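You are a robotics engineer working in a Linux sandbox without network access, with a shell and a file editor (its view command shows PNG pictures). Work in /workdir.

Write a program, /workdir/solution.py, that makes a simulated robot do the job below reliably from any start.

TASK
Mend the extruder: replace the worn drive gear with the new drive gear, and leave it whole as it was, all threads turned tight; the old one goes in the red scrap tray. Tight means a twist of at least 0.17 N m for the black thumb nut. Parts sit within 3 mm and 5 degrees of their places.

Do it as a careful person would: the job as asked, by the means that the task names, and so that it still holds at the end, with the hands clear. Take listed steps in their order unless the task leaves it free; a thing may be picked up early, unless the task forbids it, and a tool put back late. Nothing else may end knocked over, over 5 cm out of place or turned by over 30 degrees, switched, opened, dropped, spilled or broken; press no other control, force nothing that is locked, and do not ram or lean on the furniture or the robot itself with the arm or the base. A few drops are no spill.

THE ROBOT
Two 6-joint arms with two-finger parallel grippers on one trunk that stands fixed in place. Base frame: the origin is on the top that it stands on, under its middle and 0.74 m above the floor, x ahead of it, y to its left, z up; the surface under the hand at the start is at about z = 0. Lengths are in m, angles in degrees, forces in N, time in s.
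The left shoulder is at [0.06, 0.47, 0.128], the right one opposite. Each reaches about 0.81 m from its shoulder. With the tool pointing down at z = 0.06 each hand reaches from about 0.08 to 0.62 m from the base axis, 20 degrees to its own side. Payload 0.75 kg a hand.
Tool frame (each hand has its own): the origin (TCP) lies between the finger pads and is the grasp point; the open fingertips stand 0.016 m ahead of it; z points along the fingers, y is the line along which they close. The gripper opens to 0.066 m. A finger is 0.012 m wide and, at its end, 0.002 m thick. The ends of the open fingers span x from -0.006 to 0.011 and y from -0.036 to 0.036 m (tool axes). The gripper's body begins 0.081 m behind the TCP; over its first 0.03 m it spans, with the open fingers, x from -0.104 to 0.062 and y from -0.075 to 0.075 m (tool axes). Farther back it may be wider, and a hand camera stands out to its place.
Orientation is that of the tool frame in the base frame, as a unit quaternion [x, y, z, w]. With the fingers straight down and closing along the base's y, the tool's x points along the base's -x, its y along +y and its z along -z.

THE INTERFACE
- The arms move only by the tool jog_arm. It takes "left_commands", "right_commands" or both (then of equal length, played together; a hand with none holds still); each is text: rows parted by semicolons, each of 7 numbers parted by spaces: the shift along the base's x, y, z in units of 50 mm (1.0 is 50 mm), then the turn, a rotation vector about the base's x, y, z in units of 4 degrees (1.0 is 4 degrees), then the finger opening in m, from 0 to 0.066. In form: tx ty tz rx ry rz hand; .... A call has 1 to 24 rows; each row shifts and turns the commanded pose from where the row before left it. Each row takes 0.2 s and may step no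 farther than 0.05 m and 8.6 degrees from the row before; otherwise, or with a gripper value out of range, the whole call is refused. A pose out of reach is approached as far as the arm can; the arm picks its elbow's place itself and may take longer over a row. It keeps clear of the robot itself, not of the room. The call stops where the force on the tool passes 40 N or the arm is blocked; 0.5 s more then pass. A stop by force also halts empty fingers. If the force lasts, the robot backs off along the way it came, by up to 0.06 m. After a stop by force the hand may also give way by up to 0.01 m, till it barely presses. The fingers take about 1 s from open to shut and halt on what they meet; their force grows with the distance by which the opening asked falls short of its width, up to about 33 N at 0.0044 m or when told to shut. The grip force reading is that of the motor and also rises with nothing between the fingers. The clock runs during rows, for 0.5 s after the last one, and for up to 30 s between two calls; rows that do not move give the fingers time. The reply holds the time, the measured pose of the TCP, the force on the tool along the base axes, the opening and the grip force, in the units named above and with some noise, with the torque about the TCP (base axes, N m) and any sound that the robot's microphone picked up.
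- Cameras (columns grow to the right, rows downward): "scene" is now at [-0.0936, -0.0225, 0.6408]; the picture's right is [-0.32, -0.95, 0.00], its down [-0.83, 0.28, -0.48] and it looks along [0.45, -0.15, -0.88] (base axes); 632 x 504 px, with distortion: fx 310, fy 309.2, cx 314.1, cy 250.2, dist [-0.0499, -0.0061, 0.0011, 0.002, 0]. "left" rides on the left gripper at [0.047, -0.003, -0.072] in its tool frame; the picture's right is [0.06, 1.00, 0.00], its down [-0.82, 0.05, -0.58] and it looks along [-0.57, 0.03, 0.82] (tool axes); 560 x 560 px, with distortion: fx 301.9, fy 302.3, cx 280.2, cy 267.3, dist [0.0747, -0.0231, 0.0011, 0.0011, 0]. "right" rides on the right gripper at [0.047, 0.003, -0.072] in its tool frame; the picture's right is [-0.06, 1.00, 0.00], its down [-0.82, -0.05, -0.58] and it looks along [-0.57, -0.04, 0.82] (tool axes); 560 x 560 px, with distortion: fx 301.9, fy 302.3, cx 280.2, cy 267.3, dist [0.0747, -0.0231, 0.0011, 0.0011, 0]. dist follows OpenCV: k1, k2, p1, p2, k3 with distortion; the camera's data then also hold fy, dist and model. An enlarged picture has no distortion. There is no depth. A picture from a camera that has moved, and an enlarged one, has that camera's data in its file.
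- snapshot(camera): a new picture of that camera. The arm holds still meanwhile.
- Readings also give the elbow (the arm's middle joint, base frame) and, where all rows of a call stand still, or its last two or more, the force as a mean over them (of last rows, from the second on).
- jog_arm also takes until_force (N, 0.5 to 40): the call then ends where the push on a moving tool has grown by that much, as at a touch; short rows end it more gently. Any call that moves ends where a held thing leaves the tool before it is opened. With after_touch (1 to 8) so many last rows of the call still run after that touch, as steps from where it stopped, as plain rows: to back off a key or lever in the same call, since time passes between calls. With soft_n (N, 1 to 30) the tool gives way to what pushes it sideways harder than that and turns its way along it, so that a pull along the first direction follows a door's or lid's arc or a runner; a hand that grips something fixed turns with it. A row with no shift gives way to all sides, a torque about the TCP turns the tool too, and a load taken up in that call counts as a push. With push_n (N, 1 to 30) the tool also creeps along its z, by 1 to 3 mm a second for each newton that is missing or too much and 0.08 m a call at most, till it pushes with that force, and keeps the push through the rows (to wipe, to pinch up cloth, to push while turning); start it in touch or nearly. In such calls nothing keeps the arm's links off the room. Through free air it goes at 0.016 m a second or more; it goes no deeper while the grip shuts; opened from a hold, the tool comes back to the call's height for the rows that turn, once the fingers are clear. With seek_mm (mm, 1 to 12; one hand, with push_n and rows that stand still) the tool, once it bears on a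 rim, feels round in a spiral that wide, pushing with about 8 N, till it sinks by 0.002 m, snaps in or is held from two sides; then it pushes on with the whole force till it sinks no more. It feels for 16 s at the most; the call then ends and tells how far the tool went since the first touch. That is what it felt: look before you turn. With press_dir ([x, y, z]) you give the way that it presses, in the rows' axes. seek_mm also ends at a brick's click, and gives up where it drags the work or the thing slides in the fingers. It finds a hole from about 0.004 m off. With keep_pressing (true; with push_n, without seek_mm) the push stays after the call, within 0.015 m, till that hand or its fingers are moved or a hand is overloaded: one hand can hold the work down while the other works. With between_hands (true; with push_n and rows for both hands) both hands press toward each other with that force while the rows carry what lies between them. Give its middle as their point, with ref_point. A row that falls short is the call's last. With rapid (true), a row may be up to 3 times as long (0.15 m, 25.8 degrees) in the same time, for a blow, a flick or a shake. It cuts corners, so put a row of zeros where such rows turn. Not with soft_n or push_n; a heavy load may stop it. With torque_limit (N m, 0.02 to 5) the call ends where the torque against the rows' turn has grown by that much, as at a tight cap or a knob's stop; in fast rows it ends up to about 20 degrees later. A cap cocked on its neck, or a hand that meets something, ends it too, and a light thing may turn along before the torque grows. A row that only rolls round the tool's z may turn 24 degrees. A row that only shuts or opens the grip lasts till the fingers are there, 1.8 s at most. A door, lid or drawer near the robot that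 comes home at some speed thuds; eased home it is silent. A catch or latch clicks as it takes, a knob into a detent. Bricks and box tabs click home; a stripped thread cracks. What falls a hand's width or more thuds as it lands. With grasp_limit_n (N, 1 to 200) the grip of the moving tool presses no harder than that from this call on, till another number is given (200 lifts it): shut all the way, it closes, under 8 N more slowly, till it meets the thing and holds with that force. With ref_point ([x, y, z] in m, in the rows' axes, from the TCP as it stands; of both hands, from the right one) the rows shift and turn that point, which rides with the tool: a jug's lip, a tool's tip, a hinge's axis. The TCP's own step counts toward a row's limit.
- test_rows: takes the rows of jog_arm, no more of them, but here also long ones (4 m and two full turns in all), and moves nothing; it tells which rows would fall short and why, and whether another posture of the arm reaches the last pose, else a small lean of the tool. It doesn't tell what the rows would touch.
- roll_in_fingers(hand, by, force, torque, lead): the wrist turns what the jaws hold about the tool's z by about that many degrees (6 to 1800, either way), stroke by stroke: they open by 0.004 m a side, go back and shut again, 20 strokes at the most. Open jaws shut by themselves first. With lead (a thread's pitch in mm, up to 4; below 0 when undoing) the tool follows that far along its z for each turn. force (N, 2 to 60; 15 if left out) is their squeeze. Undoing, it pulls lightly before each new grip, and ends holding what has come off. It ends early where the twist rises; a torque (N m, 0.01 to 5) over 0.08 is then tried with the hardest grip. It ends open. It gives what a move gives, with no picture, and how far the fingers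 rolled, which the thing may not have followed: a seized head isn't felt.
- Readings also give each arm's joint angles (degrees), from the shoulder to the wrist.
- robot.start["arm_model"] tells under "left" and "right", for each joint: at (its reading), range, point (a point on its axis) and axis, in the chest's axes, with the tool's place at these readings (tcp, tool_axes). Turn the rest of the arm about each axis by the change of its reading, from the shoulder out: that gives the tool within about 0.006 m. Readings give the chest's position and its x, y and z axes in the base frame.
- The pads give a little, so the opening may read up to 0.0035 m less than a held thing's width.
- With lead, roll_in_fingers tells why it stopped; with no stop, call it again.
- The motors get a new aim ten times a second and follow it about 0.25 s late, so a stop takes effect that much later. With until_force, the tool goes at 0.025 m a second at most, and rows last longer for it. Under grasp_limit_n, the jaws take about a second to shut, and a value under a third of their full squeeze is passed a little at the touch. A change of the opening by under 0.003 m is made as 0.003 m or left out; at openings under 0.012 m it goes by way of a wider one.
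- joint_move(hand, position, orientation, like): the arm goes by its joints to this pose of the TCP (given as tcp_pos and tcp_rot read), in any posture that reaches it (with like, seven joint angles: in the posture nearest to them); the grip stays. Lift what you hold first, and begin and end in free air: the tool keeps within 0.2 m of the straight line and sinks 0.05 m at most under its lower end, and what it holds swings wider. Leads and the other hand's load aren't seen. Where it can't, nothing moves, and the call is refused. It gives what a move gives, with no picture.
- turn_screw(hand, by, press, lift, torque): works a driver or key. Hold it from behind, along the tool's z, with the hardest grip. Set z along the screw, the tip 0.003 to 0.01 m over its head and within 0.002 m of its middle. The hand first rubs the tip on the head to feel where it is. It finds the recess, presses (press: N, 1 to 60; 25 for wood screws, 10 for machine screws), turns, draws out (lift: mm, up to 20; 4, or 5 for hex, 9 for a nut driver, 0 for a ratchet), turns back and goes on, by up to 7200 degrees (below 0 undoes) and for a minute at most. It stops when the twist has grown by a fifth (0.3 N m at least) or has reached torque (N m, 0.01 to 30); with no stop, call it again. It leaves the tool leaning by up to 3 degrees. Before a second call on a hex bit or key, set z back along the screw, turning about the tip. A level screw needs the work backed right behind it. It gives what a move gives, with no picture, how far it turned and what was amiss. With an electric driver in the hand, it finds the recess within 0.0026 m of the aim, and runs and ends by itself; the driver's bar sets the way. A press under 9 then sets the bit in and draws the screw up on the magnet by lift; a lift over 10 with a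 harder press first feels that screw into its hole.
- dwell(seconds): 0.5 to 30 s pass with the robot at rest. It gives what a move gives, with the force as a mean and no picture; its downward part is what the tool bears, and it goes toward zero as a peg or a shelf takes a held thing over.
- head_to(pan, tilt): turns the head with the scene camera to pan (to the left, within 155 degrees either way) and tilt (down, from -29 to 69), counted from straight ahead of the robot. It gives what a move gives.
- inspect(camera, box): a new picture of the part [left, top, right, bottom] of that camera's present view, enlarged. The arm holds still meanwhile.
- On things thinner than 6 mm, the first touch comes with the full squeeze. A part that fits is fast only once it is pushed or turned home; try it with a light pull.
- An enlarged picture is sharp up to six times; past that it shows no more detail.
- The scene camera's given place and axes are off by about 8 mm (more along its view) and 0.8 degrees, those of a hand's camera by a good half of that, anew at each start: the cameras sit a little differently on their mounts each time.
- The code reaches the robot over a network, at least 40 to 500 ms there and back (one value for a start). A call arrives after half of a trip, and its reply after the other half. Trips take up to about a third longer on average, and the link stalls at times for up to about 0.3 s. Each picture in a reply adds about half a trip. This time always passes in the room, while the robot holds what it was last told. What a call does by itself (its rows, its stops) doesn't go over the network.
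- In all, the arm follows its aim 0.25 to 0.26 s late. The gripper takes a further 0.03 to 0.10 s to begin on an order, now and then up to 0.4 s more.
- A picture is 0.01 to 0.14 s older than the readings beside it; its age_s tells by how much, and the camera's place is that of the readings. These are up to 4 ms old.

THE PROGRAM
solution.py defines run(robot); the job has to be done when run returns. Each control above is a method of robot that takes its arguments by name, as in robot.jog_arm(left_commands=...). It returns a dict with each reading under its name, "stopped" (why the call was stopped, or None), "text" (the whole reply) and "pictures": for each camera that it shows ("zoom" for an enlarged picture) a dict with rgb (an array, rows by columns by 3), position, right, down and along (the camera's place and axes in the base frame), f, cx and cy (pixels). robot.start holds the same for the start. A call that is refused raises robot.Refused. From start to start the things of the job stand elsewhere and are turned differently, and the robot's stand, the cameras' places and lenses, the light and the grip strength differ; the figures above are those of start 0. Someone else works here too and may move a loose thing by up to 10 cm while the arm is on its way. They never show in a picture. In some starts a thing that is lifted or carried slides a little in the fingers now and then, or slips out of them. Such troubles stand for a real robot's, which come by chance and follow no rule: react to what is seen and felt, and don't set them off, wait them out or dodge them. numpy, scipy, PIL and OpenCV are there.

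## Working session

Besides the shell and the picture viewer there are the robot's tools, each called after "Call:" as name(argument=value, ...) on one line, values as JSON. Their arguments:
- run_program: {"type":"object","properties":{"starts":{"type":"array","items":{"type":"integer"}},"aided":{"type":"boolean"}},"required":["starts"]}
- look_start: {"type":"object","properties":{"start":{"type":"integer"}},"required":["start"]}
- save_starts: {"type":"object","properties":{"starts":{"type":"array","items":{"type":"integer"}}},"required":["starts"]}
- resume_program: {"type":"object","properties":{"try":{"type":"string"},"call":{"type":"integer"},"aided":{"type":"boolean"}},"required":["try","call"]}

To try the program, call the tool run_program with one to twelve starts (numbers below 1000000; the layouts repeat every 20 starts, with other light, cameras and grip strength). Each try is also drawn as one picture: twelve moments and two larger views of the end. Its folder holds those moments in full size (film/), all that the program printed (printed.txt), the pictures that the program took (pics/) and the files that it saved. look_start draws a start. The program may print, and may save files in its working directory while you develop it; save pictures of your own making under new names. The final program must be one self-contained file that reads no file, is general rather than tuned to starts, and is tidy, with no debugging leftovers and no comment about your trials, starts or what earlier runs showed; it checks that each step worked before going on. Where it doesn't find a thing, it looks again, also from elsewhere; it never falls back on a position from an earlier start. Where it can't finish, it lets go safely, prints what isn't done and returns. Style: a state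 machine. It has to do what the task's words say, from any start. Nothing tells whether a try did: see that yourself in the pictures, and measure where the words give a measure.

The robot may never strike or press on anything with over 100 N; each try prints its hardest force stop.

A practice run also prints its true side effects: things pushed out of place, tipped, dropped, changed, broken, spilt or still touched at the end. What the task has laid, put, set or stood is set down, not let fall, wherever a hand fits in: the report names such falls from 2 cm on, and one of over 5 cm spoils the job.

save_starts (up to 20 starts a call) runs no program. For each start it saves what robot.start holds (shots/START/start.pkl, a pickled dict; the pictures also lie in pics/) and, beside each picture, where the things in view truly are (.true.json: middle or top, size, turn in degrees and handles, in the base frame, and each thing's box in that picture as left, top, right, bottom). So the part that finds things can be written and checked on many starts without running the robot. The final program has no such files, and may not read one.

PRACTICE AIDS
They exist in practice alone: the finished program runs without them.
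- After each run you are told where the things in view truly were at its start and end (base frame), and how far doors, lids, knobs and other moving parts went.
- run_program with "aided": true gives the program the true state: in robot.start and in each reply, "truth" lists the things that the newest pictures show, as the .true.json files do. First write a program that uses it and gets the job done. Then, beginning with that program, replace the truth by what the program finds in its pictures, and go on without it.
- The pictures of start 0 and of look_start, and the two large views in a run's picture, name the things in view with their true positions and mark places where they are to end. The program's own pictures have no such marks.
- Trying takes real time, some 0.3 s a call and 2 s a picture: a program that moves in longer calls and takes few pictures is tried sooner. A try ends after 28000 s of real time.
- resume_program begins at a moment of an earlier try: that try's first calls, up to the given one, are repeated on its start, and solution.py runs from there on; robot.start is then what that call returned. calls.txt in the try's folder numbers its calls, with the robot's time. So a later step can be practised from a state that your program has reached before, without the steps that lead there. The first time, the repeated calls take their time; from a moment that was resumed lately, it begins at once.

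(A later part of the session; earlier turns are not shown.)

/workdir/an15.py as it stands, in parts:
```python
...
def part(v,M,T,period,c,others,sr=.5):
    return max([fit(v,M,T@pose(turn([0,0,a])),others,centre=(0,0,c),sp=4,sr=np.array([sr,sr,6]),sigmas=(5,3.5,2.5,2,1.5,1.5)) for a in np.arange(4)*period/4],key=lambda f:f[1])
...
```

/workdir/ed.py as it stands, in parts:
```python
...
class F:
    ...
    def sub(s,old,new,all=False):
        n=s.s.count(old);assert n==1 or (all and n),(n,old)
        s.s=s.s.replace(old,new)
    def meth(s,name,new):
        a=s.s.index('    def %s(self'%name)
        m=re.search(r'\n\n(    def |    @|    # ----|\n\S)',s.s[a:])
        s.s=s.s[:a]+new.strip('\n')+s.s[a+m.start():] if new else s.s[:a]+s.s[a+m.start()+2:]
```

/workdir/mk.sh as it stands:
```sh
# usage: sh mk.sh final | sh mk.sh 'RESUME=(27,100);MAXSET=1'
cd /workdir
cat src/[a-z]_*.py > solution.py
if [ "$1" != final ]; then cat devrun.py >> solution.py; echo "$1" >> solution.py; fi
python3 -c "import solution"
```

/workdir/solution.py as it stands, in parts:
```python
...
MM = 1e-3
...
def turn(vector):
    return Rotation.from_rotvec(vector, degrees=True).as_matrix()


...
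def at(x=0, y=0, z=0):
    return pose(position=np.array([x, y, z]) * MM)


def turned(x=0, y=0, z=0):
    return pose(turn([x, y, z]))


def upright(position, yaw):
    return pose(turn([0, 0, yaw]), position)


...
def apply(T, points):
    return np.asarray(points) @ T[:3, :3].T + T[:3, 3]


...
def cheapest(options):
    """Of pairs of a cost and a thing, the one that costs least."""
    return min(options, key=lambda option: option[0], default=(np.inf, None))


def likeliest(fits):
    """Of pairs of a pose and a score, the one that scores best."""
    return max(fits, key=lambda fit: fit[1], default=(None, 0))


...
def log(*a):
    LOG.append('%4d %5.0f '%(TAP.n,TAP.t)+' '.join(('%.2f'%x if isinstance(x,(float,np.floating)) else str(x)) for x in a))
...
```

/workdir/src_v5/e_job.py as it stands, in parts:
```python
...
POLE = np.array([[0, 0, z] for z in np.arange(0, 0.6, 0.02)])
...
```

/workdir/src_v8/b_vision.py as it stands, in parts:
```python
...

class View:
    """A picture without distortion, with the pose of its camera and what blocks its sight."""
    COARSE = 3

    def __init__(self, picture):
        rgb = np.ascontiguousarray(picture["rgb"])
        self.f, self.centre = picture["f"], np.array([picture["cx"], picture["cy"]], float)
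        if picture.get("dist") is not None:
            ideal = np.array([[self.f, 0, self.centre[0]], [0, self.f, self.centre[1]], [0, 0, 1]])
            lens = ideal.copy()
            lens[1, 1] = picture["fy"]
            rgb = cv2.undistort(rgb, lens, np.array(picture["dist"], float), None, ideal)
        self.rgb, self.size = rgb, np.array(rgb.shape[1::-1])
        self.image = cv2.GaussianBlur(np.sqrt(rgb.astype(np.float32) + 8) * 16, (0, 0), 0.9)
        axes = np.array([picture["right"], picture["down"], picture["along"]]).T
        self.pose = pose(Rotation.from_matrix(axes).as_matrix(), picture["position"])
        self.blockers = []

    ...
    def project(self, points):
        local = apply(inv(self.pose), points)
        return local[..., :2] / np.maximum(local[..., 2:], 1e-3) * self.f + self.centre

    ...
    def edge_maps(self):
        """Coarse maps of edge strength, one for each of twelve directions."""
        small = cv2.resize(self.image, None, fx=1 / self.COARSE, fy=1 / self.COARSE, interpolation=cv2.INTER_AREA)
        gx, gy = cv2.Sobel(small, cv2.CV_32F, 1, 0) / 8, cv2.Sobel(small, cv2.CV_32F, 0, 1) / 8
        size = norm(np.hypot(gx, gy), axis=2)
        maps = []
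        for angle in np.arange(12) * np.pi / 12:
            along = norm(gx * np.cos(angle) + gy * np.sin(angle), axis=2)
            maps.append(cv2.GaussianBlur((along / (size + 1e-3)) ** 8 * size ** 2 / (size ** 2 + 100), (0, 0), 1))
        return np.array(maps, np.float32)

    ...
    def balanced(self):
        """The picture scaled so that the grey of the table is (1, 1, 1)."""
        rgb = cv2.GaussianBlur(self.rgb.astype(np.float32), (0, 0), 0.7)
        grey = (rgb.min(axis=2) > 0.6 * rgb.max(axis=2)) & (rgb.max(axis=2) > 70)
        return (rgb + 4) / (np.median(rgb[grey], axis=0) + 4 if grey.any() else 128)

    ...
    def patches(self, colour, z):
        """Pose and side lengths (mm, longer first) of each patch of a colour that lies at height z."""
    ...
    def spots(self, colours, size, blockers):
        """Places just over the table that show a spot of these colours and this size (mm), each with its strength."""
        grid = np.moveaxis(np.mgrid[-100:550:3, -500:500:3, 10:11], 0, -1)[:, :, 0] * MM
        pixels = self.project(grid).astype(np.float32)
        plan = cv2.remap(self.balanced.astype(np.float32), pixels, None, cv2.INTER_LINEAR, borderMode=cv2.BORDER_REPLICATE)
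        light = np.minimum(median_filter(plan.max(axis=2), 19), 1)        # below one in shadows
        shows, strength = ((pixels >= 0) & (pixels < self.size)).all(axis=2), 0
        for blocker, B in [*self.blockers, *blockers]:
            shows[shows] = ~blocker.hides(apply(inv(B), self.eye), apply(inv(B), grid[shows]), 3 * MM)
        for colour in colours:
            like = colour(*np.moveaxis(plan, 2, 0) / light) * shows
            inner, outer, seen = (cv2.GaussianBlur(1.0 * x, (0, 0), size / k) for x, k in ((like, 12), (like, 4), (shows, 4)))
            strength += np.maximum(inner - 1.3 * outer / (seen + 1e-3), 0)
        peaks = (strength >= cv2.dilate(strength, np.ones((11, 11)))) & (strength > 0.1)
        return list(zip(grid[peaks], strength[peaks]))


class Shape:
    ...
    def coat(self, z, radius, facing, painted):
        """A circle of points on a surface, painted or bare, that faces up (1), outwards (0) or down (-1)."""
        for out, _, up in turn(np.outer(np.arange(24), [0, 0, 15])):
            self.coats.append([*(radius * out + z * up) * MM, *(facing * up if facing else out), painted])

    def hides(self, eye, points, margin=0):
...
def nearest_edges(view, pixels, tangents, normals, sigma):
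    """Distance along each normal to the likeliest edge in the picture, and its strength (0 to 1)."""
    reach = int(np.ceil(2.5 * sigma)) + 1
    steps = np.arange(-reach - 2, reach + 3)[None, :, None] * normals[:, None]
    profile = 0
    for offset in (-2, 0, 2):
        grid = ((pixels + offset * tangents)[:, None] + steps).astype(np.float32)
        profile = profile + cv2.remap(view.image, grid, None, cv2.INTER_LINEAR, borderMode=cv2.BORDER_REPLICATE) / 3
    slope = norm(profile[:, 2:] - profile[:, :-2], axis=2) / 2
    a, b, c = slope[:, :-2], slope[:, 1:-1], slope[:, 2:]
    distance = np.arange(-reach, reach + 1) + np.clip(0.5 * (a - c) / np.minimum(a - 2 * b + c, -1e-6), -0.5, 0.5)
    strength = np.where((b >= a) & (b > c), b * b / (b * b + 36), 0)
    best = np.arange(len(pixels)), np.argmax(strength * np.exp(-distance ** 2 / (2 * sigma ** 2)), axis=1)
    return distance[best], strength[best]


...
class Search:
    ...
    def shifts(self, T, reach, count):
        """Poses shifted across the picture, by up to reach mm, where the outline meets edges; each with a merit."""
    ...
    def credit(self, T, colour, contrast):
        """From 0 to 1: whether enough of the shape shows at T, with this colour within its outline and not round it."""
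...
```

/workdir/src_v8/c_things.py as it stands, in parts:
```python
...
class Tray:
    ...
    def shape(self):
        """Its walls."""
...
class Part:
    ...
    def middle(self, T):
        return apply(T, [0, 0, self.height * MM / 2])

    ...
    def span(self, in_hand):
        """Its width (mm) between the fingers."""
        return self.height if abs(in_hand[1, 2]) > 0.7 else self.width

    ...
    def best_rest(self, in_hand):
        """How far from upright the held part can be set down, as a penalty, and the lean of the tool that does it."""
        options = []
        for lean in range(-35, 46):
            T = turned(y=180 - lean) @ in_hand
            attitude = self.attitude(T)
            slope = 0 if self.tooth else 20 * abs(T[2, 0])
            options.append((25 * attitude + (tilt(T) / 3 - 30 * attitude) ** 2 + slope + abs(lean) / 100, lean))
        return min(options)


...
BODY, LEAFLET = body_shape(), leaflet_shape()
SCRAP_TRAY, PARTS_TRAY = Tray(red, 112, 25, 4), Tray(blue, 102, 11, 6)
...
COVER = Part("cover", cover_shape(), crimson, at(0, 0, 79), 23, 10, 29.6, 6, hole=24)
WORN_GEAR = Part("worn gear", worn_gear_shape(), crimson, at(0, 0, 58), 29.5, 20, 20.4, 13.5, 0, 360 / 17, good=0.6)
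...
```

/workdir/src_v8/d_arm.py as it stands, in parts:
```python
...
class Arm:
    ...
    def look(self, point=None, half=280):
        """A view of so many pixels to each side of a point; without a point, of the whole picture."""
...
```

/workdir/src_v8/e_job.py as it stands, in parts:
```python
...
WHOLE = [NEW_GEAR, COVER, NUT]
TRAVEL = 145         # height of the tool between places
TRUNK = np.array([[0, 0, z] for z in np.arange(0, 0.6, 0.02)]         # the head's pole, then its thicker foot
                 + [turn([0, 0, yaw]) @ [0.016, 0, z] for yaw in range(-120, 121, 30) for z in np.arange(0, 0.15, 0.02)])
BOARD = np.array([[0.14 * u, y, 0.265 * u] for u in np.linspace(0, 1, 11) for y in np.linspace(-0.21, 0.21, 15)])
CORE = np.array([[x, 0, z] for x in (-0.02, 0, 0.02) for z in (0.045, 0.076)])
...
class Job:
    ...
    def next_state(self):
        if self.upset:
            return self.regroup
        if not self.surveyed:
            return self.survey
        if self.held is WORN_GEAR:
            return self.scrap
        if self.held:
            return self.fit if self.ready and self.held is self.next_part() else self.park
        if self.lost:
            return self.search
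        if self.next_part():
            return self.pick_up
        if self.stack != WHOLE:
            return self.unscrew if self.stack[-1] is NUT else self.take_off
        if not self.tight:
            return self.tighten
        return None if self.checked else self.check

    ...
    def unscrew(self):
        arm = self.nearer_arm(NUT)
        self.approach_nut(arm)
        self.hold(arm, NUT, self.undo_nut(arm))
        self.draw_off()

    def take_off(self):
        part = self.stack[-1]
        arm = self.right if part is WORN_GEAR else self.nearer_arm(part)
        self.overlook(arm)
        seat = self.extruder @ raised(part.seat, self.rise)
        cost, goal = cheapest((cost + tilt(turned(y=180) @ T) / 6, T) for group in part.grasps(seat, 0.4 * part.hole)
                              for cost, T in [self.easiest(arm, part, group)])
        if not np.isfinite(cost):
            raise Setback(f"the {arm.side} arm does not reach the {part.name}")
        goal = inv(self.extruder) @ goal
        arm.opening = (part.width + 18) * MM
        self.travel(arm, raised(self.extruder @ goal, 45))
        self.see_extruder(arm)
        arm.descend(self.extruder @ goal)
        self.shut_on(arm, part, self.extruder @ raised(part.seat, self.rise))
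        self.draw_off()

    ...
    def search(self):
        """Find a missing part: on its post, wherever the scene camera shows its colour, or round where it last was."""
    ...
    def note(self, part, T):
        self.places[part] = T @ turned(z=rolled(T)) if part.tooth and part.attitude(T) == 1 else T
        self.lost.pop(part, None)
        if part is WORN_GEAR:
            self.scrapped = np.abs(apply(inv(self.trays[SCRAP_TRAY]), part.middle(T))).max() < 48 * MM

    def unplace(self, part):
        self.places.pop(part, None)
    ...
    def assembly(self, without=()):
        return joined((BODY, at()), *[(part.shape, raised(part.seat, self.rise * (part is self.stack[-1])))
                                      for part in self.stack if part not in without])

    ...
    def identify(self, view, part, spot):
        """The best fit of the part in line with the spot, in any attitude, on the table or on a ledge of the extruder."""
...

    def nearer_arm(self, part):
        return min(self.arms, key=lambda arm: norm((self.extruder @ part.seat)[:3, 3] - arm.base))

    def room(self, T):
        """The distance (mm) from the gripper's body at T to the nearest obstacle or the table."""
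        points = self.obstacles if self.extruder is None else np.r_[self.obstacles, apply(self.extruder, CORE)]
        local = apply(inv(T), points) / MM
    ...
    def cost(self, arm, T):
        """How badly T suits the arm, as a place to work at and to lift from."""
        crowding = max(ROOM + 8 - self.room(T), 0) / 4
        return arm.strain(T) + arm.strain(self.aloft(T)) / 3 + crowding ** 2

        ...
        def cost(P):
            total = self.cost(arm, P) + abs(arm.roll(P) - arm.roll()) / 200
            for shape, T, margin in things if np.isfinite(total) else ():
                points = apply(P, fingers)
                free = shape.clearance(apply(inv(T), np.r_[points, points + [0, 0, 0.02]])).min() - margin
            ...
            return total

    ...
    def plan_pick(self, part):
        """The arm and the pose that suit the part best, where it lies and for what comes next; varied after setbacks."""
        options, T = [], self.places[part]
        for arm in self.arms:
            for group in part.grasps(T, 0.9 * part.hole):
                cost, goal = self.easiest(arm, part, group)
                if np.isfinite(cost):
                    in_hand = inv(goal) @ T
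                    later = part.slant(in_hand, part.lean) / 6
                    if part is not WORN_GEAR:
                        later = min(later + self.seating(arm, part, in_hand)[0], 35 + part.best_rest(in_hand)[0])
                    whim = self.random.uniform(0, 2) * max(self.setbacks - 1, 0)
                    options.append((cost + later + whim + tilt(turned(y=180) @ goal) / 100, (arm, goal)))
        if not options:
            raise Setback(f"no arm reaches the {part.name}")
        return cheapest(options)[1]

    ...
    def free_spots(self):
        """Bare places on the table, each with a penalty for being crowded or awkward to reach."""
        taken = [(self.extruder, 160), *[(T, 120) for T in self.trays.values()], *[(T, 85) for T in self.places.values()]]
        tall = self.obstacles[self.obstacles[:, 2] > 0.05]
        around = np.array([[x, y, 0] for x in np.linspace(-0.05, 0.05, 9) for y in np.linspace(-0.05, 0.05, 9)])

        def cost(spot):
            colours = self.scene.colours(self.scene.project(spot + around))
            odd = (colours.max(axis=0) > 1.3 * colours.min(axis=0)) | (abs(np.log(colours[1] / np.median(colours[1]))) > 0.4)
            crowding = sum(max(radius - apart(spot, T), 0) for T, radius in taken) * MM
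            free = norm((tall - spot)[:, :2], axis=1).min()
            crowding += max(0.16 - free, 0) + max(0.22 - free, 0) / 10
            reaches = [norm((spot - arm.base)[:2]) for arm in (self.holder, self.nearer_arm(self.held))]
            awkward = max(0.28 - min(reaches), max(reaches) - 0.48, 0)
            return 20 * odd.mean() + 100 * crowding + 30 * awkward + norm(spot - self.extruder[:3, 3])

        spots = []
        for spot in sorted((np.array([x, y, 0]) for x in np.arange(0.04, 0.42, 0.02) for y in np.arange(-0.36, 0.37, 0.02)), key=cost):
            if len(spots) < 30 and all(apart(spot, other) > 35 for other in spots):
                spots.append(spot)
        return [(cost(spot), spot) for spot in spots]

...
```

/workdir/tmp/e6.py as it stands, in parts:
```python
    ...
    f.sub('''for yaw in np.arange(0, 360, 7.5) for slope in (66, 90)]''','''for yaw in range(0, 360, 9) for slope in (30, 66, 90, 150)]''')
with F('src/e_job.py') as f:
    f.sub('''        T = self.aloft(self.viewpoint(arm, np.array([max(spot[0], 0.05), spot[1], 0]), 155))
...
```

```bash
cd /workdir; cat > tmp/x.py <<'E'
from ed import F
with F('src/e_job.py') as f:
    f.sub("""            return self.scrap
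""","""            return self.scrap if self.holder is self.nearer_arm(WORN_GEAR) else self.park
""")
    f.sub("arm = self.right if part is WORN_GEAR else self.nearer_arm(part)","arm = self.nearer_arm(part)")
    f.meth("nearer_arm",'''
    def nearer_arm(self, part):
        """The arm that is nearer to where the part belongs."""
        place = self.trays[SCRAP_TRAY] if part is WORN_GEAR else self.extruder @ part.seat
        return min(self.arms, key=lambda arm: norm(place[:3, 3] - arm.base))
''')
    f.sub("""                    if part is not WORN_GEAR:
                        later = min(""","""                    if part is WORN_GEAR:
                        later += 35 * (arm is not self.nearer_arm(part))
                    else:
                        later = min(""")
E
python3 tmp/x.py; cat devrun.py; sh mk.sh 'MAXSET=8;RESUME=(64,97,201)'; tail -30 runs/064_start97/log.txt
```

```text
# ---- development harness
import pickle,glob,time,sys,traceback
np.set_printoptions(precision=2, suppress=True, linewidth=170)
DROP=[];RESUME=None;STOP=None;MAXSET=None
PARTS={p.name:p for p in(NUT,COVER,WORN_GEAR,NEW_GEAR)};PARTS.update(red=SCRAP_TRAY,blue=PARTS_TRAY)
TRUE={'thumb nut':'black thumb nut','cover':'extruder cover','worn gear':'worn drive gear','new gear':'new drive gear'}
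class Tap:
    def __init__(s,robot): s.robot=robot;s.start=robot.start;s.Refused=robot.Refused;s.n=0;s.truth={};s.last={};s.pics=0;s.t=0
    def __getattr__(s,name):
        def call(**kw):
            s.n+=1;r=getattr(s.robot,name)(**kw);s.last=r;s.t=r.get('t',s.t);s.pics+=bool(r.get('pictures'))
            for t in r.get('truth',[]):
                o=s.truth.get(t['name']);s.truth[t['name']]=t
                if o and 'centre' in t and t['name'] not in TRUE.values():
                    d=np.array(t['centre'])-o['centre']
                    if norm(d)>.0035 or abs(wrapped(t['yaw']-o['yaw']))>3.5: log('MOVED',t['name'],d*1e3,t['yaw']-o['yaw'],t['tilt'],'hands',np.array(r['left_tcp_pos']),np.array(r['right_tcp_pos']))
            TEXTS.append('#%d %s %s\n%s'%(s.n,name,kw,r['text']))
            if r.get('stopped'): log('STOP',r['stopped'])
            ex=[l for l in r['text'].split('\n') if not l.startswith(('left','right','chest','head pan','t:','stopped')) and 'times; it has' not in l and l.strip()]
            if ex: log('SAID',ex)
            return r
        return call
LOG=[];TEXTS=[];TAP=None
def log(*a):
    LOG.append('%4d %5.0f '%(TAP.n,TAP.t)+' '.join(('%.2f'%x if isinstance(x,(float,np.floating)) else str(x)) for x in a))
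def tru(name):
    t=TAP.truth.get(TRUE.get(name,name));return t and (t.get('centre'),t['yaw'],t.get('tilt'))
import types
sys.modules['devsol']=_m=types.ModuleType('devsol')
for _c in(Arm,View,Shape): _c.__module__='devsol';setattr(_m,_c.__name__,_c)
class P(pickle.Pickler):
    def persistent_id(s,o):
        if isinstance(o,Part): return o.name
        if isinstance(o,Tray): return o.colour.__name__
        if isinstance(o,Tap): return 'tap'
class U(pickle.Unpickler):
    def persistent_load(s,k): return TAP if k=='tap' else PARTS[k]
    def find_class(s,m,n): return globals()[n] if n in('Arm','View','Shape') else super().find_class(m,n)
def wrap(cls,name,after):
    f=getattr(cls,name,None)
    if f is None: return
    def g(self,*a,**k):
        r=f(self,*a,**k);after(self,r,*a,**k);return r
    g.__name__=name;setattr(cls,name,g)
def rel(T): return np.r_[T[:3,3]*1e3,heading(T),tilt(T)]
VIEWS=[]
def keep(view,shape,T,tag,score,blockers=()):
    VIEWS.append(dict(n=TAP.n,pic=TAP.pics,tag=tag,score=score,T=T,pose=view.pose.copy(),f=view.f,c=view.centre,blockers=[b[1] for b in view.blockers]))
    im=view.rgb[...,::-1].copy()
    try:
        for p in view.project(apply(T,visible(view,shape,T,blockers)[0])): cv2.circle(im,(int(p[0]*8),int(p[1]*8)),6,(0,255,0),-1,cv2.LINE_AA,3)
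    except Exception: pass
    cv2.putText(im,'%d %s %.2f'%(TAP.n,tag,score),(4,22),0,.7,(0,255,255),2)
    cv2.imwrite('v%04d_%s.jpg'%(TAP.n,tag.replace(' ','')),im,[1,80])
wrap(Search,'locate',lambda s,r,*a,**k:(log(' locate',r[1],gap(s.guess@MIDDLE,r[0]@MIDDLE)),keep(s.view,s.shape,r[0],'body',r[1],s.blockers)))
wrap(Job,'find_part',lambda s,r,v,p,g,d,reach=0:(log(' part',p.name,r[1],gap(g,r[0]),tru(p.name) or ''),keep(v,p.shape,r[0],p.name,r[1])) if d[0]>.5 else 0)
wrap(Arm,'calibrate',lambda s,r,*a:log(' cal',s.side,r[1],rel(r[0]),s.calibration))
wrap(Job,'height_on_post',lambda s,r,v,p,*a,**k:log(' height',p.name,r,tru(p.name) or ''))
wrap(Job,'see_held',lambda s,r,*a,**k:log(' held',r,s.in_hand[:3,3]*1e3,s.in_hand[:3,2],'w',s.holder.width))
wrap(Job,'shut_on',lambda s,r,a,p,T:log(' shut',p.name,a.width,s.in_hand[:3,3]*1e3,a.q))
wrap(Job,'grip_nut',lambda s,r,a,*x:log(' grip',a.width,s.rise,r[:3,3]*1e3,rel(s.extruder),tru('extruder') or ''))
wrap(Job,'find_extruder',lambda s,r:log(' scene',rel(s.extruder),tru('extruder') or ''))
wrap(Job,'find_leaflet',lambda s,r:log(' leaflet',s.obstacles[37:38],tru('extruder leaflet') or ''))
wrap(Job,'comes_along',lambda s,r,*a:log(' comes',r))
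wrap(Arm,'sight_fingers',lambda s,r:log(' fingers',None if r is None else apply(moved(s.mount,s.calibration[6:]),r)*1e3-[PAD,0,TIPS]))
wrap(Job,'free_spots',lambda s,r,*a:log(' spots',[(round(c,1),(p[:2]*1e3).round().tolist()) for c,p in r[:8]]))
wrap(Job,'engage',lambda s,r:log(' ENGAGED',s.held.name,s.off_seat()))
wrap(Job,'lower',lambda s,r:log(' lowered',s.held.name,s.off_seat()))
wrap(Job,'lose',lambda s,r,p,T:log('LOST',p.name,rel(T),tru(p.name) or ''))
wrap(Job,'suspects',lambda s,r,v,p,n:(log(' suspects',(np.array(r).reshape(-1,3)[:,:2]*1e3).round().tolist(),tru(p.name) or ''),cv2.imwrite('v%04d_wide.jpg'%TAP.n,v.rgb[...,::-1])))
def after_id(s,r,v,p,spot):
    log(' identify',p.name,r[1],r[0] is not None and np.r_[p.middle(r[0])*1e3,r[0][:3,2]],tru(p.name) or '')
    if r[0] is not None: keep(v,p.shape,r[0],'id'+p.name,r[1],s.standing(p))
    with open('id_%04d.pkl'%TAP.n,'wb') as f: P(f).dump(dict(rgb=v.rgb,pose=v.pose,f=v.f,c=v.centre,blockers=v.blockers,part=p,spot=spot,truth=tru(p.name),job={k:x for k,x in vars(s).items() if k in('extruder','trays','places','stack','rise','leaflet')}))
wrap(Job,'identify',after_id)
wrap(Job,'find_tray',lambda s,r,v,c,z:log(' tray',c.colour.__name__,r,c in s.trays and rel(s.trays[c]),tru('red scrap tray' if c is SCRAP_TRAY else 'blue parts tray') or ''))
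wrap(Job,'plan_pick',lambda s,r,p:log(' plan',r[0].side,r[1][:3,3]*1e3,r[1][:3,2],r[0].inverse(r[1])))
JOB=None
def after_push(a,r,*x,**k):
    j=JOB;log('   push',gap(a.pose,x[-1])[:3],'F',np.array(TAP.last[a.side+'_wrist_force']),'tw',a.twist,'w',a.width,*(('off',j.off_seat()) if j.holder is a and j.scrapped else ()))
wrap(Arm,'push',after_push)
wrap(Arm,'spin',lambda a,r,x,*y,**k:log('   spin',x,'roll',a.roll(),'F',np.array(TAP.last[a.side+'_wrist_force']),'tw',a.twist,'w',a.width) if not a.opening else 0)
wrap(Arm,'settle',lambda a,r,T,*x,**k:log('   settle',gap(a.pose,T)[:3]))
MOVES=[];VERBOSE=0
_follow=Arm.follow
def follow(a,way,free,**k):
    q0,aim0,lag0=a.q,a.aim,a.lag.copy();r=_follow(a,way,free,**k)
    MOVES.append(dict(n=TAP.n,side=a.side,q0=q0,aim0=aim0,way=way,q=a.q,aim=a.aim,lag=lag0,free=free,stopped=r,w=a.width,J=a.forward(a.q)[1]))
    if VERBOSE: log('     mv',int(free),'want',(way[-1]-q0)[:5],'got',(a.q-q0)[:5],'lead',(a.aim-a.q)[:5],'lag',a.lag[[1,2,7,8]])
    return r
Arm.follow=follow
class Stop(Exception): pass
class Dev(Job):
    def drop(self,height=None,lean=None,dx=0,dy=0):
        a=self.holder;r=np.random.default_rng(int(abs(a.q[0])*1000))
        T=at(dx,dy)@raised(a.pose,(height or r.uniform(60,170))-a.pose[2,3]/MM)
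        lean=r.uniform(-35,35) if lean is None else lean
        T=T@turned(y=lean)
        if np.isfinite(a.strain(T)) and self.room(T)>25: a.go(T)
        else: a.go(raised(a.pose,60))
        a.set_fingers(50);a.set_fingers(0);log('DROPPED',rel(a.pose));raise Setback('dropped on purpose')
    def enter(self,state):
        with open('snap_%04d.pkl'%TAP.n,'wb') as f: P(f).dump({k:v for k,v in vars(self).items()})
        log('==',state.__name__,self.held.name if self.held else '');print(TAP.n,end=' ')
        if state.__name__==STOP: raise Stop
        def logged():
            try:
                drops=DROP.get(self.startkey(),[]) if isinstance(DROP,dict) else DROP
                if drops and self.held is not None and self.held.name==drops[0][0] and state.__name__==drops[0][1]: self.drop(*drops.pop(0)[2:])
                state()
            except (Setback,self.robot.Refused) as e:
                log('SETBACK',e);raise
        logged.__name__=state.__name__
        Job.enter(self,logged)
def run(robot):
    global TAP,JOB,MAX_SETBACKS
    TAP=Tap(robot);t0=time.process_time()
    if MAXSET: MAX_SETBACKS=MAXSET
    if RESUME:
        JOB=Dev.__new__(Dev);TAP.n=RESUME[2]
        vars(JOB).update(U(open('/workdir/runs/%03d_start%d/snap_%04d.pkl'%RESUME,'rb')).load())
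        for a in JOB.arms: a.adrift=getattr(a,'adrift',False)
    else: JOB=Dev(TAP)
    try: JOB.run()
    except Stop: pass
    except Exception: log(traceback.format_exc());raise
    finally:
        open('texts.txt','w').write('\n'.join(TEXTS));open('log.txt','w').write('\n'.join(LOG)+'\n');pickle.dump(VIEWS,open('views.pkl','wb'));pickle.dump(MOVES,open('moves.pkl','wb'));print('calls',TAP.n,'pics',TAP.pics,'cpu %.0f'%(time.process_time()-t0))
MAX_STEPS=70

OBLIQUE=0
def oblique(s,r,p):
    if OBLIQUE and r and p is not NUT and p in s.stack:
        for roll in (0,50,-50): log(' OBL',p.name,roll,s.height_on_post(s.overlook(s.nearer_arm(p),[p],roll,25),p))
wrap(Job,'found_on_post',oblique)
_check=Job.check
def check(s):
    if OBLIQUE:
        for roll in (0,50,-50): log(' OBL',NUT.name,roll,s.height_on_post(s.overlook(s.nearer_arm(NUT),[NUT],roll,25),NUT))
    _check(s)
Job.check=check

QUIET=1
import builtins
def print(*a,**k):
    s=' '.join(map(str,a))
    if not QUIET or k.get('end')!=' ' and (' ' in s): builtins.print(TAP.n,s.strip()[:110])
 263   601  part worn gear 0.49 [ 0.14 -0.26  4.58 -0.76 -1.3   0.68] ([0.137, 0.089, 0.035], -135.0, 91)
 263   601  part worn gear 0.45 [-0.11  0.39 -3.82  0.38  2.18 -1.47] ([0.137, 0.089, 0.035], -135.0, 91)
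 263   601  part worn gear 0.32 [ -1.35  -2.78   2.9    8.32 -10.56   1.04] ([0.137, 0.089, 0.035], -135.0, 91)
 263   601  part worn gear 0.52 [ 0.36  0.2   0.52  6.31 -6.78  0.18] ([0.137, 0.089, 0.035], -135.0, 91)
 263   601  part worn gear 0.52 [-0.11 -0.21 -0.36 -6.3   6.02  0.39] ([0.137, 0.089, 0.035], -135.0, 91)
 263   601  part worn gear 0.48 [ 0.33 -0.07  5.08  5.61 -7.53  0.63] ([0.137, 0.089, 0.035], -135.0, 91)
 263   601  part worn gear 0.50 [ 0.18  0.17 -3.46  4.73 -5.02 -0.46] ([0.137, 0.089, 0.035], -135.0, 91)
 263   601  part worn gear 0.50 [-0.16 -0.45  4.24  8.01 -9.34  0.56] ([0.137, 0.089, 0.035], -135.0, 91)
 263   601  part worn gear 0.45 [-0.38  0.04 -4.3   8.26 -6.26 -1.28] ([0.137, 0.089, 0.035], -135.0, 91)
 263   601  part worn gear 0.32 [-1.22 -2.7   3.17 -0.24 -2.31  0.94] ([0.137, 0.089, 0.035], -135.0, 91)
 263   601  part worn gear 0.31 [-1.66 -3.07  2.4   1.92 -4.07  1.02] ([0.137, 0.089, 0.035], -135.0, 91)
 263   601  part worn gear 0.52 [  0.18  -0.02   1.72   9.93 -11.07  -0.26] ([0.137, 0.089, 0.035], -135.0, 91)
 263   601  part worn gear 0.52 [-0.5  -0.54 -0.66  2.88 -2.8   0.37] ([0.137, 0.089, 0.035], -135.0, 91)
 263   601  part worn gear 0.34 [ 0.03 -0.89  4.15  2.61 -6.09  0.66] ([0.137, 0.089, 0.035], -135.0, 91)
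 263   601  part worn gear 0.51 [  0.28   0.19  -2.86  10.09 -10.79  -0.51] ([0.137, 0.089, 0.035], -135.0, 91)
 263   601  part worn gear 0.50 [-0.54 -0.82  3.85  2.39 -3.64  0.64] ([0.137, 0.089, 0.035], -135.0, 91)
 263   601  part worn gear 0.44 [-0.71 -0.18 -4.5   2.99 -0.54 -1.25] ([0.137, 0.089, 0.035], -135.0, 91)
 263   601  part worn gear 0.34 [-0.87 -2.6   4.04  5.03 -8.53  1.41] ([0.137, 0.089, 0.035], -135.0, 91)
 263   601  part worn gear 0.31 [-2.09 -3.45  1.95 -3.66  1.82  0.97] ([0.137, 0.089, 0.035], -135.0, 91)
 263   601  part worn gear 0.52 [ 0.02  0.03  0.05  0.15 -0.13 -0.07] ([0.137, 0.089, 0.035], -135.0, 91)
 263   601  part worn gear 0.52 [ 1.36  1.28  1.06 -1.68 -2.01  5.08] ([0.137, 0.089, 0.035], -135.0, 91)
 263   601  part worn gear 0.52 [-1.17 -1.37 -0.92  1.93  1.84 -5.18] ([0.137, 0.089, 0.035], -135.0, 91)
 263   601  held True [ 1.17 10.09 10.34] [-0.01 -1.   -0.  ] w 19.60
 265   608    push [ 0.17  0.19 -0.38] F [ 2.1 -9.8  1.7] tw -0.04 w 19.60
 266   610    push [ 0.36 -0.58  1.08] F [-2.  10.4  3.4] tw 0.00 w 19.60
 267   611    push [ 0.41  0.19 -2.75] F [  1.4 -10.    9.2] tw -0.03 w 19.60
 268   613    push [ 0.33  0.36 -4.02] F [-2.4 11.3 10.7] tw -0.03 w 19.60
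 271   617  part worn gear 0.48 [ 0.66 -0.58  3.84 -1.59  1.55  0.47] ([0.137, 0.092, 0.011], -135.0, 90)
 271   617  identify worn gear 0.51 [139.91 100.51  12.81  -0.71   0.7    0.02] ([0.137, 0.092, 0.011], -135.0, 90)
 271   617 == withdraw 
```

```bash
cd /workdir; for s in 97 95 93; do echo $s; grep -E "==|SETBACK|plan" runs/064_start$s/log.txt | sed -n '6,24p' | cut -c1-170; done
```

```text
97
 148   273 == take_off 
 181   344 == scrap worn gear
 184   351 SETBACK dropped on purpose
 184   351 == regroup worn gear
 185   353 == survey 
 189   358 == search 
 201   443 == pick_up 
 201   443  plan left [297.69 170.75  25.67] [ 0.02 -0.09 -1.  ] [ 49.3   14.25 112.87   5.33  50.06 -29.93]
 209   479 == scrap worn gear
 212   491 SETBACK the red tray is not where it was
 212   491 == regroup worn gear
 213   493 == survey worn gear
 218   500 == scrap worn gear
 220   508 SETBACK the red tray is not where it was
 220   508 == regroup worn gear
 221   510 == survey worn gear
 226   517 == scrap worn gear
 228   525 SETBACK the red tray is not where it was
 228   525 == regroup worn gear
95
 125   239 == take_off 
 143   269 == scrap worn gear
 146   281 SETBACK dropped on purpose
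 146   281 == regroup worn gear
 147   283 == survey 
 152   290 == search 
 182   491 == pick_up 
 182   491  plan left [190.42 104.87  19.12] [-0. -0. -1.] [ 70.33  17.26 109.1    0.09  53.57  68.21]
 204   551 == scrap worn gear
 207   560 SETBACK the red tray is not where it was
 207   560 == regroup worn gear
 208   561 == survey worn gear
 213   570 == scrap worn gear
 215   577 SETBACK the red tray is not where it was
 215   577 == regroup worn gear
 216   579 == survey worn gear
 221   587 == scrap worn gear
 223   594 SETBACK the red tray is not where it was
 223   594 == regroup worn gear
93
 126   275 == take_off 
 144   313 == scrap worn gear
 147   326 SETBACK dropped on purpose
 147   326 == regroup worn gear
 148   327 == survey 
 152   333 == search 
 202   581 == pick_up 
 202   581  plan left [244.33  75.48  27.57] [ 0.07 -0.   -1.  ] [ 64.83  23.28  97.88  -3.1   58.69 -22.96]
 206   607 == pick_up 
 206   607  plan left [249.01  84.05  26.41] [ 0.07 -0.09 -0.99] [ 62.82  20.16 103.46  -0.71  51.79 -22.48]
 217   633 == scrap worn gear
 220   644 SETBACK the red tray is not where it was
 220   644 == regroup worn gear
 221   646 == survey worn gear
 226   654 == scrap worn gear
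 228   661 SETBACK the left arm does not reach so far
 228   661 == regroup worn gear
 229   664 == survey worn gear
 234   672 == scrap worn gear
```

Call:
resume_program(try="064_start97", call=201, aided=true)

```text
start 97: the program ran to its end; ended at 950 s after 250 calls; force stops 0; side effects: none; picture: runs/065_start97/film.png
truly, at the start (base frame, m): extruder middle [0.241, 0.014, 0.051], turned -57.0 degrees; new drive gear middle [0.225, 0.215, 0.016], turned -66.0 degrees; extruder cover middle [0.241, 0.014, 0.084], turned -57.0 degrees; black thumb nut middle [0.254, -0.006, 0.096], turned -57.0 degrees; scrap top [0.225, -0.201, 0.004], turned -91.0 degrees; extruder leaflet middle [0.48, 0.096, 0.133], turned -86.0 degrees; red scrap tray middle [0.225, -0.201, 0.013], turned -91.0 degrees; blue parts tray middle [0.225, 0.215, 0.006], turned -66.0 degrees; teal refill coil middle [0.45, 0.42, 0.018], turned -172.0 degrees
truly, at the end (base frame, m): extruder middle [0.241, 0.017, 0.051], turned -55.0 degrees; extruder cover middle [0.24, 0.017, 0.084], turned -55.0 degrees; black thumb nut middle [0.254, -0.003, 0.096], turned 76.0 degrees; worn drive gear middle [0.227, -0.193, 0.015], turned -120.0 degrees; scrap top [0.225, -0.201, 0.004], turned -91.0 degrees; blue parts tray middle [0.225, 0.215, 0.006], turned -66.0 degrees; red scrap tray middle [0.225, -0.201, 0.013], turned -91.0 degrees; teal refill coil middle [0.45, 0.42, 0.018], turned -172.0 degrees; extruder leaflet middle [0.48, 0.096, 0.133], turned -86.0 degrees
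441 twist on the nut: 0.38 N m
451 the extruder is mended
451 calls 451 pics 52 cpu 61
```

```bash
cd /workdir; grep -E "==|SETBACK|plan" runs/065_start97/log.txt | cut -c1-150; sh mk.sh final; awk 'length>120{n++} length>125{m++} length>130{print NR": "length": "$0} END{print n,m}' solution.py; python3 -m pyflakes solution.py 2>&1 | head
```

```text
 201     0 == pick_up 
 201     0  plan left [297.69 170.75  25.67] [ 0.02 -0.09 -1.  ] [ 49.3   14.25 112.87   5.33  50.06 -29.93]
 209   469 == park worn gear
 221   500 == pick_up 
 221   500  plan right [140.75  99.26  25.03] [ 0.17  0.19 -0.97] [ 85.15  42.91  64.51 -10.58  60.47  45.37]
 226   525 == pick_up 
 226   525  plan right [135.77  89.66  26.34] [ 0.17  0.19 -0.97] [ 85.59  40.67  68.4  -10.85  58.93  45.58]
 237   542 == scrap worn gear
 255   577 == pick_up 
 255   577  plan left [221.21 214.82  28.95] [ 0.37  0.29 -0.88] [ 73.26  10.66 123.19 -27.17  62.99 -53.17]
 265   600 == fit new gear
 290   650 == pick_up 
 290   650  plan left [ 40.23 214.41  17.04] [ 0.    0.01 -1.  ] [ 93.4   -1.57 136.85   2.27  46.72   0.56]
 298   664 == fit cover
 324   713 == pick_up 
 324   713  plan left [ 92.12 179.13  16.73] [ 0.46  0.06 -0.89] [100.15   9.8  127.69 -29.71  57.92 -54.65]
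 333   733 == fit thumb nut
 351   768 == tighten 
 443   935 == check 
1355: 132:             shifted = [(T, merit * self.credit(search, part, T)) for start in starts for T, merit in search.shifts(start, reach, 2)]
1534: 131:         options = [(outward @ turned(y=180 - more) @ turned(z=roll + other) @ at(z=-distance), (more - lean) / 8 + abs(other) / 10)
1701: 135:         for spot in sorted((np.array([x, y, 0]) for x in np.arange(0.04, 0.42, 0.02) for y in np.arange(-0.36, 0.37, 0.02)), key=cost):
29 11
python3.13: No module named pyflakes
```

```bash
cd /workdir; awk 'length>120{print FILENAME":"FNR": "$0}' src/*.py
```

```text
src/b_vision.py:76:         plan = cv2.remap(self.balanced.astype(np.float32), pixels, None, cv2.INTER_LINEAR, borderMode=cv2.BORDER_REPLICATE)
src/b_vision.py:83:             inner, outer, seen = (cv2.GaussianBlur(1.0 * x, (0, 0), size / k) for x, k in ((like, 12), (like, 4), (shows, 4)))
src/b_vision.py:331:         outward = np.tile(sides[:, ::-1] * [-1, 1], (5, 1)) / (lengths[:, None] + 1e-6) * view.f * MM / norm(middle - view.eye)
src/c_things.py:54:     for coat in ((4.6, 6.5, 0, 1), (20, 6.5, 1, 1), (1.4, 6.5, 0, 0), (14.5, 10, 0, 0), (20, 3.7, 1, 0), (7.7, 6.5, 0, 0)):
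src/d_arm.py:246:         view = View(self.robot.inspect(camera=self.side, box=[x - half, y - half, x + half, y + half])["pictures"]["zoom"])
src/e_job.py:6:                  + [turn([0, 0, yaw]) @ [0.016, 0, z] for yaw in range(-120, 121, 30) for z in np.arange(0, 0.15, 0.02)])
src/e_job.py:14: LEDGES = {2: np.inf, 12: 90, 58: 40, 74: 40, 90: 40}    # heights where a part may lie, so far from the extruder's middle
src/e_job.py:45:         """The loose part that is due: one that lies on the extruder, the worn gear for the tray, then what the stack lacks."""
src/e_job.py:97:         undone = [f"the {part.name} is not fitted" for part in WHOLE if part not in self.stack or WORN_GEAR in self.stack]
src/e_job.py:176:         """Put the held part on its post, after a look past it at the extruder. If the grip does not allow it, park it."""
src/e_job.py:249:                         best = likeliest([best, self.identify(arm.look(suspect, 60 if part.tooth else 110), part, suspect)])
src/e_job.py:299:             x, y = np.clip(self.scene.project(centre + [0, 0, 0.075]), [75, 60], self.scene.size - [75, 60]).astype(int).tolist()
src/e_job.py:324:         miss, T = cheapest((np.abs(sides - tray.side).max(), T) for T, sides in view.patches(tray.colour, 0.72 * tray.height * MM)
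src/e_job.py:344:         known = [(other.shape, T) for other, T in self.places.items()] + [(LEAFLET, self.leaflet)] * (self.leaflet is not None)
src/e_job.py:346:         for spot, strength in view.spots([part.colour, grey, dark] if part is WORN_GEAR else [part.colour], part.width, known):
src/e_job.py:347:             on_extruder = self.assembly().hides(apply(inv(self.extruder), view.eye), apply(inv(self.extruder), [spot]))[0]
src/e_job.py:352:         """The best fit of the part in line with the spot, in any attitude, on the table or on a ledge of the extruder."""
src/e_job.py:356:             shifted = [(T, merit * self.credit(search, part, T)) for start in starts for T, merit in search.shifts(start, reach, 2)]
src/e_job.py:374:         """From 0 to 1: how far to trust a fit of the part, by its colour and by whether anything could bear it there."""
src/e_job.py:535:         options = [(outward @ turned(y=180 - more) @ turned(z=roll + other) @ at(z=-distance), (more - lean) / 8 + abs(other) / 10)
src/e_job.py:551:         """Stops from over the hand to over T: straight across, or by a detour where the hand turns. None if all are tight."""
src/e_job.py:605:         """The arm and the pose that suit the part best, where it lies and for what comes next; varied after setbacks."""
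src/e_job.py:687:         taken = [(self.extruder, 160), *[(T, 120) for T in self.trays.values()], *[(T, 85) for T in self.places.values()]]
src/e_job.py:693:             odd = (colours.max(axis=0) > 1.3 * colours.min(axis=0)) | (abs(np.log(colours[1] / np.median(colours[1]))) > 0.4)
src/e_job.py:702:         for spot in sorted((np.array([x, y, 0]) for x in np.arange(0.04, 0.42, 0.02) for y in np.arange(-0.36, 0.37, 0.02)), key=cost):
src/e_job.py:711:         tipping = 35 if part is COVER and part.span(self.in_hand) < part.width else 0     # from its edge it then drops flat
src/e_job.py:721:                 righting = upright(part.middle(T), np.degrees(np.arctan2(-T[1, 2], -T[0, 2]))) @ turned(y=140) @ at(z=-12)
src/e_job.py:725:         _, place = cheapest((penalty + cost(spot, yaw), (spot, yaw)) for penalty, spot in spots for yaw in range(0, 360, 15))
src/e_job.py:760:         """Feel for the post with light touches round the place where the camera puts it, as long as the grip is good."""
```

```bash
cd /workdir; cat > tmp/x.py <<'E'
from ed import F
with F('src/b_vision.py') as f:
    f.sub("""        plan = cv2.remap(self.balanced.astype(np.float32), pixels, None, cv2.INTER_LINEAR, borderMode=cv2.BORDER_REPLICATE)
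""","""        plan = sampled(self.balanced.astype(np.float32), pixels)
""")
    f.sub("""profile + cv2.remap(view.image, grid, None, cv2.INTER_LINEAR, borderMode=cv2.BORDER_REPLICATE) / 3""","profile + sampled(view.image, grid) / 3")
    f.sub("""        grid = ((pixels + offset * tangents)[:, None] + steps).astype(np.float32)
        profile = profile + sampled(view.image, grid) / 3
""","""        profile = profile + sampled(view.image, (pixels + offset * tangents)[:, None] + steps) / 3
""")
    f.sub("pixels = self.project(grid).astype(np.float32)","pixels = self.project(grid)")
    f.sub("""class View:
""","""def sampled(image, pixels):
    return cv2.remap(image, pixels.astype(np.float32), None, cv2.INTER_LINEAR, borderMode=cv2.BORDER_REPLICATE)


def blurred(image, sigma):
    return cv2.GaussianBlur(image, (0, 0), sigma)


class View:
""")
    f.sub("""            inner, outer, seen = (cv2.GaussianBlur(1.0 * x, (0, 0), size / k) for x, k in ((like, 12), (like, 4), (shows, 4)))
""","""            inner, outer, seen = (blurred(1.0 * x, size / k) for x, k in ((like, 12), (like, 4), (shows, 4)))
""")
    f.sub("cv2.GaussianBlur(np.sqrt(rgb.astype(np.float32) + 8) * 16, (0, 0), 0.9)","blurred(np.sqrt(rgb.astype(np.float32) + 8) * 16, 0.9)")
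    f.sub("cv2.GaussianBlur((along / (size + 1e-3)) ** 8 * size ** 2 / (size ** 2 + 100), (0, 0), 1)","blurred((along / (size + 1e-3)) ** 8 * size ** 2 / (size ** 2 + 100), 1)")
    f.sub("cv2.GaussianBlur(self.rgb.astype(np.float32), (0, 0), 0.7)","blurred(self.rgb.astype(np.float32), 0.7)")
    f.sub("""        outward = np.tile(sides[:, ::-1] * [-1, 1], (5, 1)) / (lengths[:, None] + 1e-6) * view.f * MM / norm(middle - view.eye)
""","""        millimetre = view.f * MM / norm(middle - view.eye)
        outward = np.tile(sides[:, ::-1] * [-1, 1], (5, 1)) / (lengths[:, None] + 1e-6) * millimetre
""")
with F('src/c_things.py') as f:
    f.sub("""    for coat in ((4.6, 6.5, 0, 1), (20, 6.5, 1, 1), (1.4, 6.5, 0, 0), (14.5, 10, 0, 0), (20, 3.7, 1, 0), (7.7, 6.5, 0, 0)):
        shape.coat(*coat)
""","""    for z, radius, facing in ((4.6, 6.5, 0), (20, 6.5, 1)):
        shape.coat(z, radius, facing, painted=True)
    for z, radius, facing in ((1.4, 6.5, 0), (7.7, 6.5, 0), (14.5, 10, 0), (20, 3.7, 1)):
        shape.coat(z, radius, facing, painted=False)
""")
with F('src/d_arm.py') as f:
    f.sub("""        view = View(self.robot.inspect(camera=self.side, box=[x - half, y - half, x + half, y + half])["pictures"]["zoom"])
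""","""        reply = self.robot.inspect(camera=self.side, box=[x - half, y - half, x + half, y + half])
        view = View(reply["pictures"]["zoom"])
""")
with F('src/e_job.py') as f:
    f.sub("""TRUNK = np.array([[0, 0, z] for z in np.arange(0, 0.6, 0.02)]         # the head's pole, then its thicker foot
                 + [turn([0, 0, yaw]) @ [0.016, 0, z] for yaw in range(-120, 121, 30) for z in np.arange(0, 0.15, 0.02)])
""","""POLE = [[0, 0, z] for z in np.arange(0, 0.6, 0.02)]
POLE_FOOT = [turn([0, 0, yaw]) @ [0.016, 0, z] for yaw in range(-120, 121, 30) for z in np.arange(0, 0.15, 0.02)]
TRUNK = np.array(POLE + POLE_FOOT)
""")
    f.sub("""LEDGES = {2: np.inf, 12: 90, 58: 40, 74: 40, 90: 40}    # heights where a part may lie, so far from the extruder's middle""",
          """LEDGES = {2: np.inf, 12: 90, 58: 40, 74: 40, 90: 40}    # heights where a part may lie, so near the extruder's middle""")
    f.sub('''"""The loose part that is due: one that lies on the extruder, the worn gear for the tray, then what the stack lacks."""''',
          '''"""The loose part that is due: one that lies on the extruder, the worn gear, then what the stack lacks."""''')
    f.sub("""        undone = [f"the {part.name} is not fitted" for part in WHOLE if part not in self.stack or WORN_GEAR in self.stack]
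""","""        unfitted = [part for part in WHOLE if part not in self.stack or WORN_GEAR in self.stack]
        undone = [f"the {part.name} is not fitted" for part in unfitted]
""")
    f.sub('''"""Put the held part on its post, after a look past it at the extruder. If the grip does not allow it, park it."""''',
          '''"""Put the held part on its post, after a look past it at the extruder, as long as the grip allows it."""''')
    f.sub("""                        best = likeliest([best, self.identify(arm.look(suspect, 60 if part.tooth else 110), part, suspect)])
""","""                        close_up = arm.look(suspect, 60 if part.tooth else 110)
                        best = likeliest([best, self.identify(close_up, part, suspect)])
""")
    f.sub("""            x, y = np.clip(self.scene.project(centre + [0, 0, 0.075]), [75, 60], self.scene.size - [75, 60]).astype(int).tolist()
""","""            pixel = self.scene.project(centre + [0, 0, 0.075])
            x, y = np.clip(pixel, [75, 60], self.scene.size - [75, 60]).astype(int).tolist()
""")
    f.sub("""        miss, T = cheapest((np.abs(sides - tray.side).max(), T) for T, sides in view.patches(tray.colour, 0.72 * tray.height * MM)
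""","""        patches = view.patches(tray.colour, 0.72 * tray.height * MM)
        miss, T = cheapest((np.abs(sides - tray.side).max(), T) for T, sides in patches
""")
    f.sub("""        known = [(other.shape, T) for other, T in self.places.items()] + [(LEAFLET, self.leaflet)] * (self.leaflet is not None)
        merits = []
        for spot, strength in view.spots([part.colour, grey, dark] if part is WORN_GEAR else [part.colour], part.width, known):
            on_extruder = self.assembly().hides(apply(inv(self.extruder), view.eye), apply(inv(self.extruder), [spot]))[0]
""","""        known = [(other.shape, T) for other, T in self.places.items()]
        known += [(LEAFLET, self.leaflet)] * (self.leaflet is not None)
        colours, merits = [part.colour, grey, dark] if part is WORN_GEAR else [part.colour], []
        for spot, strength in view.spots(colours, part.width, known):
            eye, point = apply(inv(self.extruder), [view.eye, spot])
            on_extruder = self.assembly().hides(eye, point[None])[0]
""")
    f.sub('''"""The best fit of the part in line with the spot, in any attitude, on the table or on a ledge of the extruder."""''',
          '''"""The best fit of the part in line with the spot, in any attitude, on the table or on the extruder."""''')
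    f.sub("""            shifted = [(T, merit * self.credit(search, part, T)) for start in starts for T, merit in search.shifts(start, reach, 2)]
""","""            shifted = [(T, merit * self.credit(search, part, T))
                       for start in starts for T, merit in search.shifts(start, reach, 2)]
""")
    f.sub('''"""From 0 to 1: how far to trust a fit of the part, by its colour and by whether anything could bear it there."""''',
          '''"""From 0 to 1: how far to trust a fit of the part, by its colour and by what could bear it there."""''')
    f.sub("""        options = [(outward @ turned(y=180 - more) @ turned(z=roll + other) @ at(z=-distance), (more - lean) / 8 + abs(other) / 10)
                   for more in range(lean, 61, 5) for other in (0, -45, 45, -90, 90)]
        return min(options, key=lambda option: self.cost(arm, option[0]) + option[1])[0]
""","""        options = []
        for more, other in product(range(lean, 61, 5), (0, -45, 45, -90, 90)):
            T = outward @ turned(y=180 - more) @ turned(z=roll + other) @ at(z=-distance)
            options.append((self.cost(arm, T) + (more - lean) / 8 + abs(other) / 10, T))
        return cheapest(options)[1]
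""")
    f.sub('''"""Stops from over the hand to over T: straight across, or by a detour where the hand turns. None if all are tight."""''',
          '''"""Stops from over the hand to over T, straight or by a detour where the hand turns. None if all are tight."""''')
    f.sub('''"""The arm and the pose that suit the part best, where it lies and for what comes next; varied after setbacks."""''',
          '''"""The arm and the pose that best suit where the part lies and what comes next; varied after setbacks."""''')
    f.sub("""        taken = [(self.extruder, 160), *[(T, 120) for T in self.trays.values()], *[(T, 85) for T in self.places.values()]]
""","""        taken = [(self.extruder, 160), *[(T, 120) for T in self.trays.values()]]
        taken += [(T, 85) for T in self.places.values()]
""")
    f.sub("""            odd = (colours.max(axis=0) > 1.3 * colours.min(axis=0)) | (abs(np.log(colours[1] / np.median(colours[1]))) > 0.4)
""","""            odd = colours.max(axis=0) > 1.3 * colours.min(axis=0)
            odd |= abs(np.log(colours[1] / np.median(colours[1]))) > 0.4
""")
    f.sub("""        spots = []
        for spot in sorted((np.array([x, y, 0]) for x in np.arange(0.04, 0.42, 0.02) for y in np.arange(-0.36, 0.37, 0.02)), key=cost):
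""","""        grid, spots = product(np.arange(0.04, 0.42, 0.02), np.arange(-0.36, 0.37, 0.02), [0]), []
        for spot in sorted(np.array(list(grid)), key=cost):
""")
    f.sub("""        tipping = 35 if part is COVER and part.span(self.in_hand) < part.width else 0     # from its edge it then drops flat
""","""        on_edge = part is COVER and part.span(self.in_hand) < part.width
        tipping = 35 if on_edge else 0       # so that it settles flat
""")
    f.sub("""                righting = upright(part.middle(T), np.degrees(np.arctan2(-T[1, 2], -T[0, 2]))) @ turned(y=140) @ at(z=-12)
""","""                towards_foot = np.degrees(np.arctan2(-T[1, 2], -T[0, 2]))
                righting = upright(part.middle(T), towards_foot) @ turned(y=140) @ at(z=-12)
""")
    f.sub("""        _, place = cheapest((penalty + cost(spot, yaw), (spot, yaw)) for penalty, spot in spots for yaw in range(0, 360, 15))
""","""        _, place = cheapest((penalty + cost(spot, yaw), (spot, yaw))
                            for penalty, spot in spots for yaw in range(0, 360, 15))
""")
    f.sub('''"""Feel for the post with light touches round the place where the camera puts it, as long as the grip is good."""''',
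          '''"""Feel for the post with light touches round the place where the camera puts it, while the grip is good."""''')
E
python3 tmp/x.py; awk 'length>120{print FILENAME":"FNR": "length": "$0}' src/*.py; sh mk.sh final; grep -n -i -E "start [0-9]|run 0|trial|debug|TODO|truth" solution.py
```

```text
(no output)
```

```bash
cd /workdir; rm -rf src_v9; cp -r src src_v9; md5sum solution.py
```

```text
04e729c7ef5be8e713b714c7d9f98921  solution.py
```

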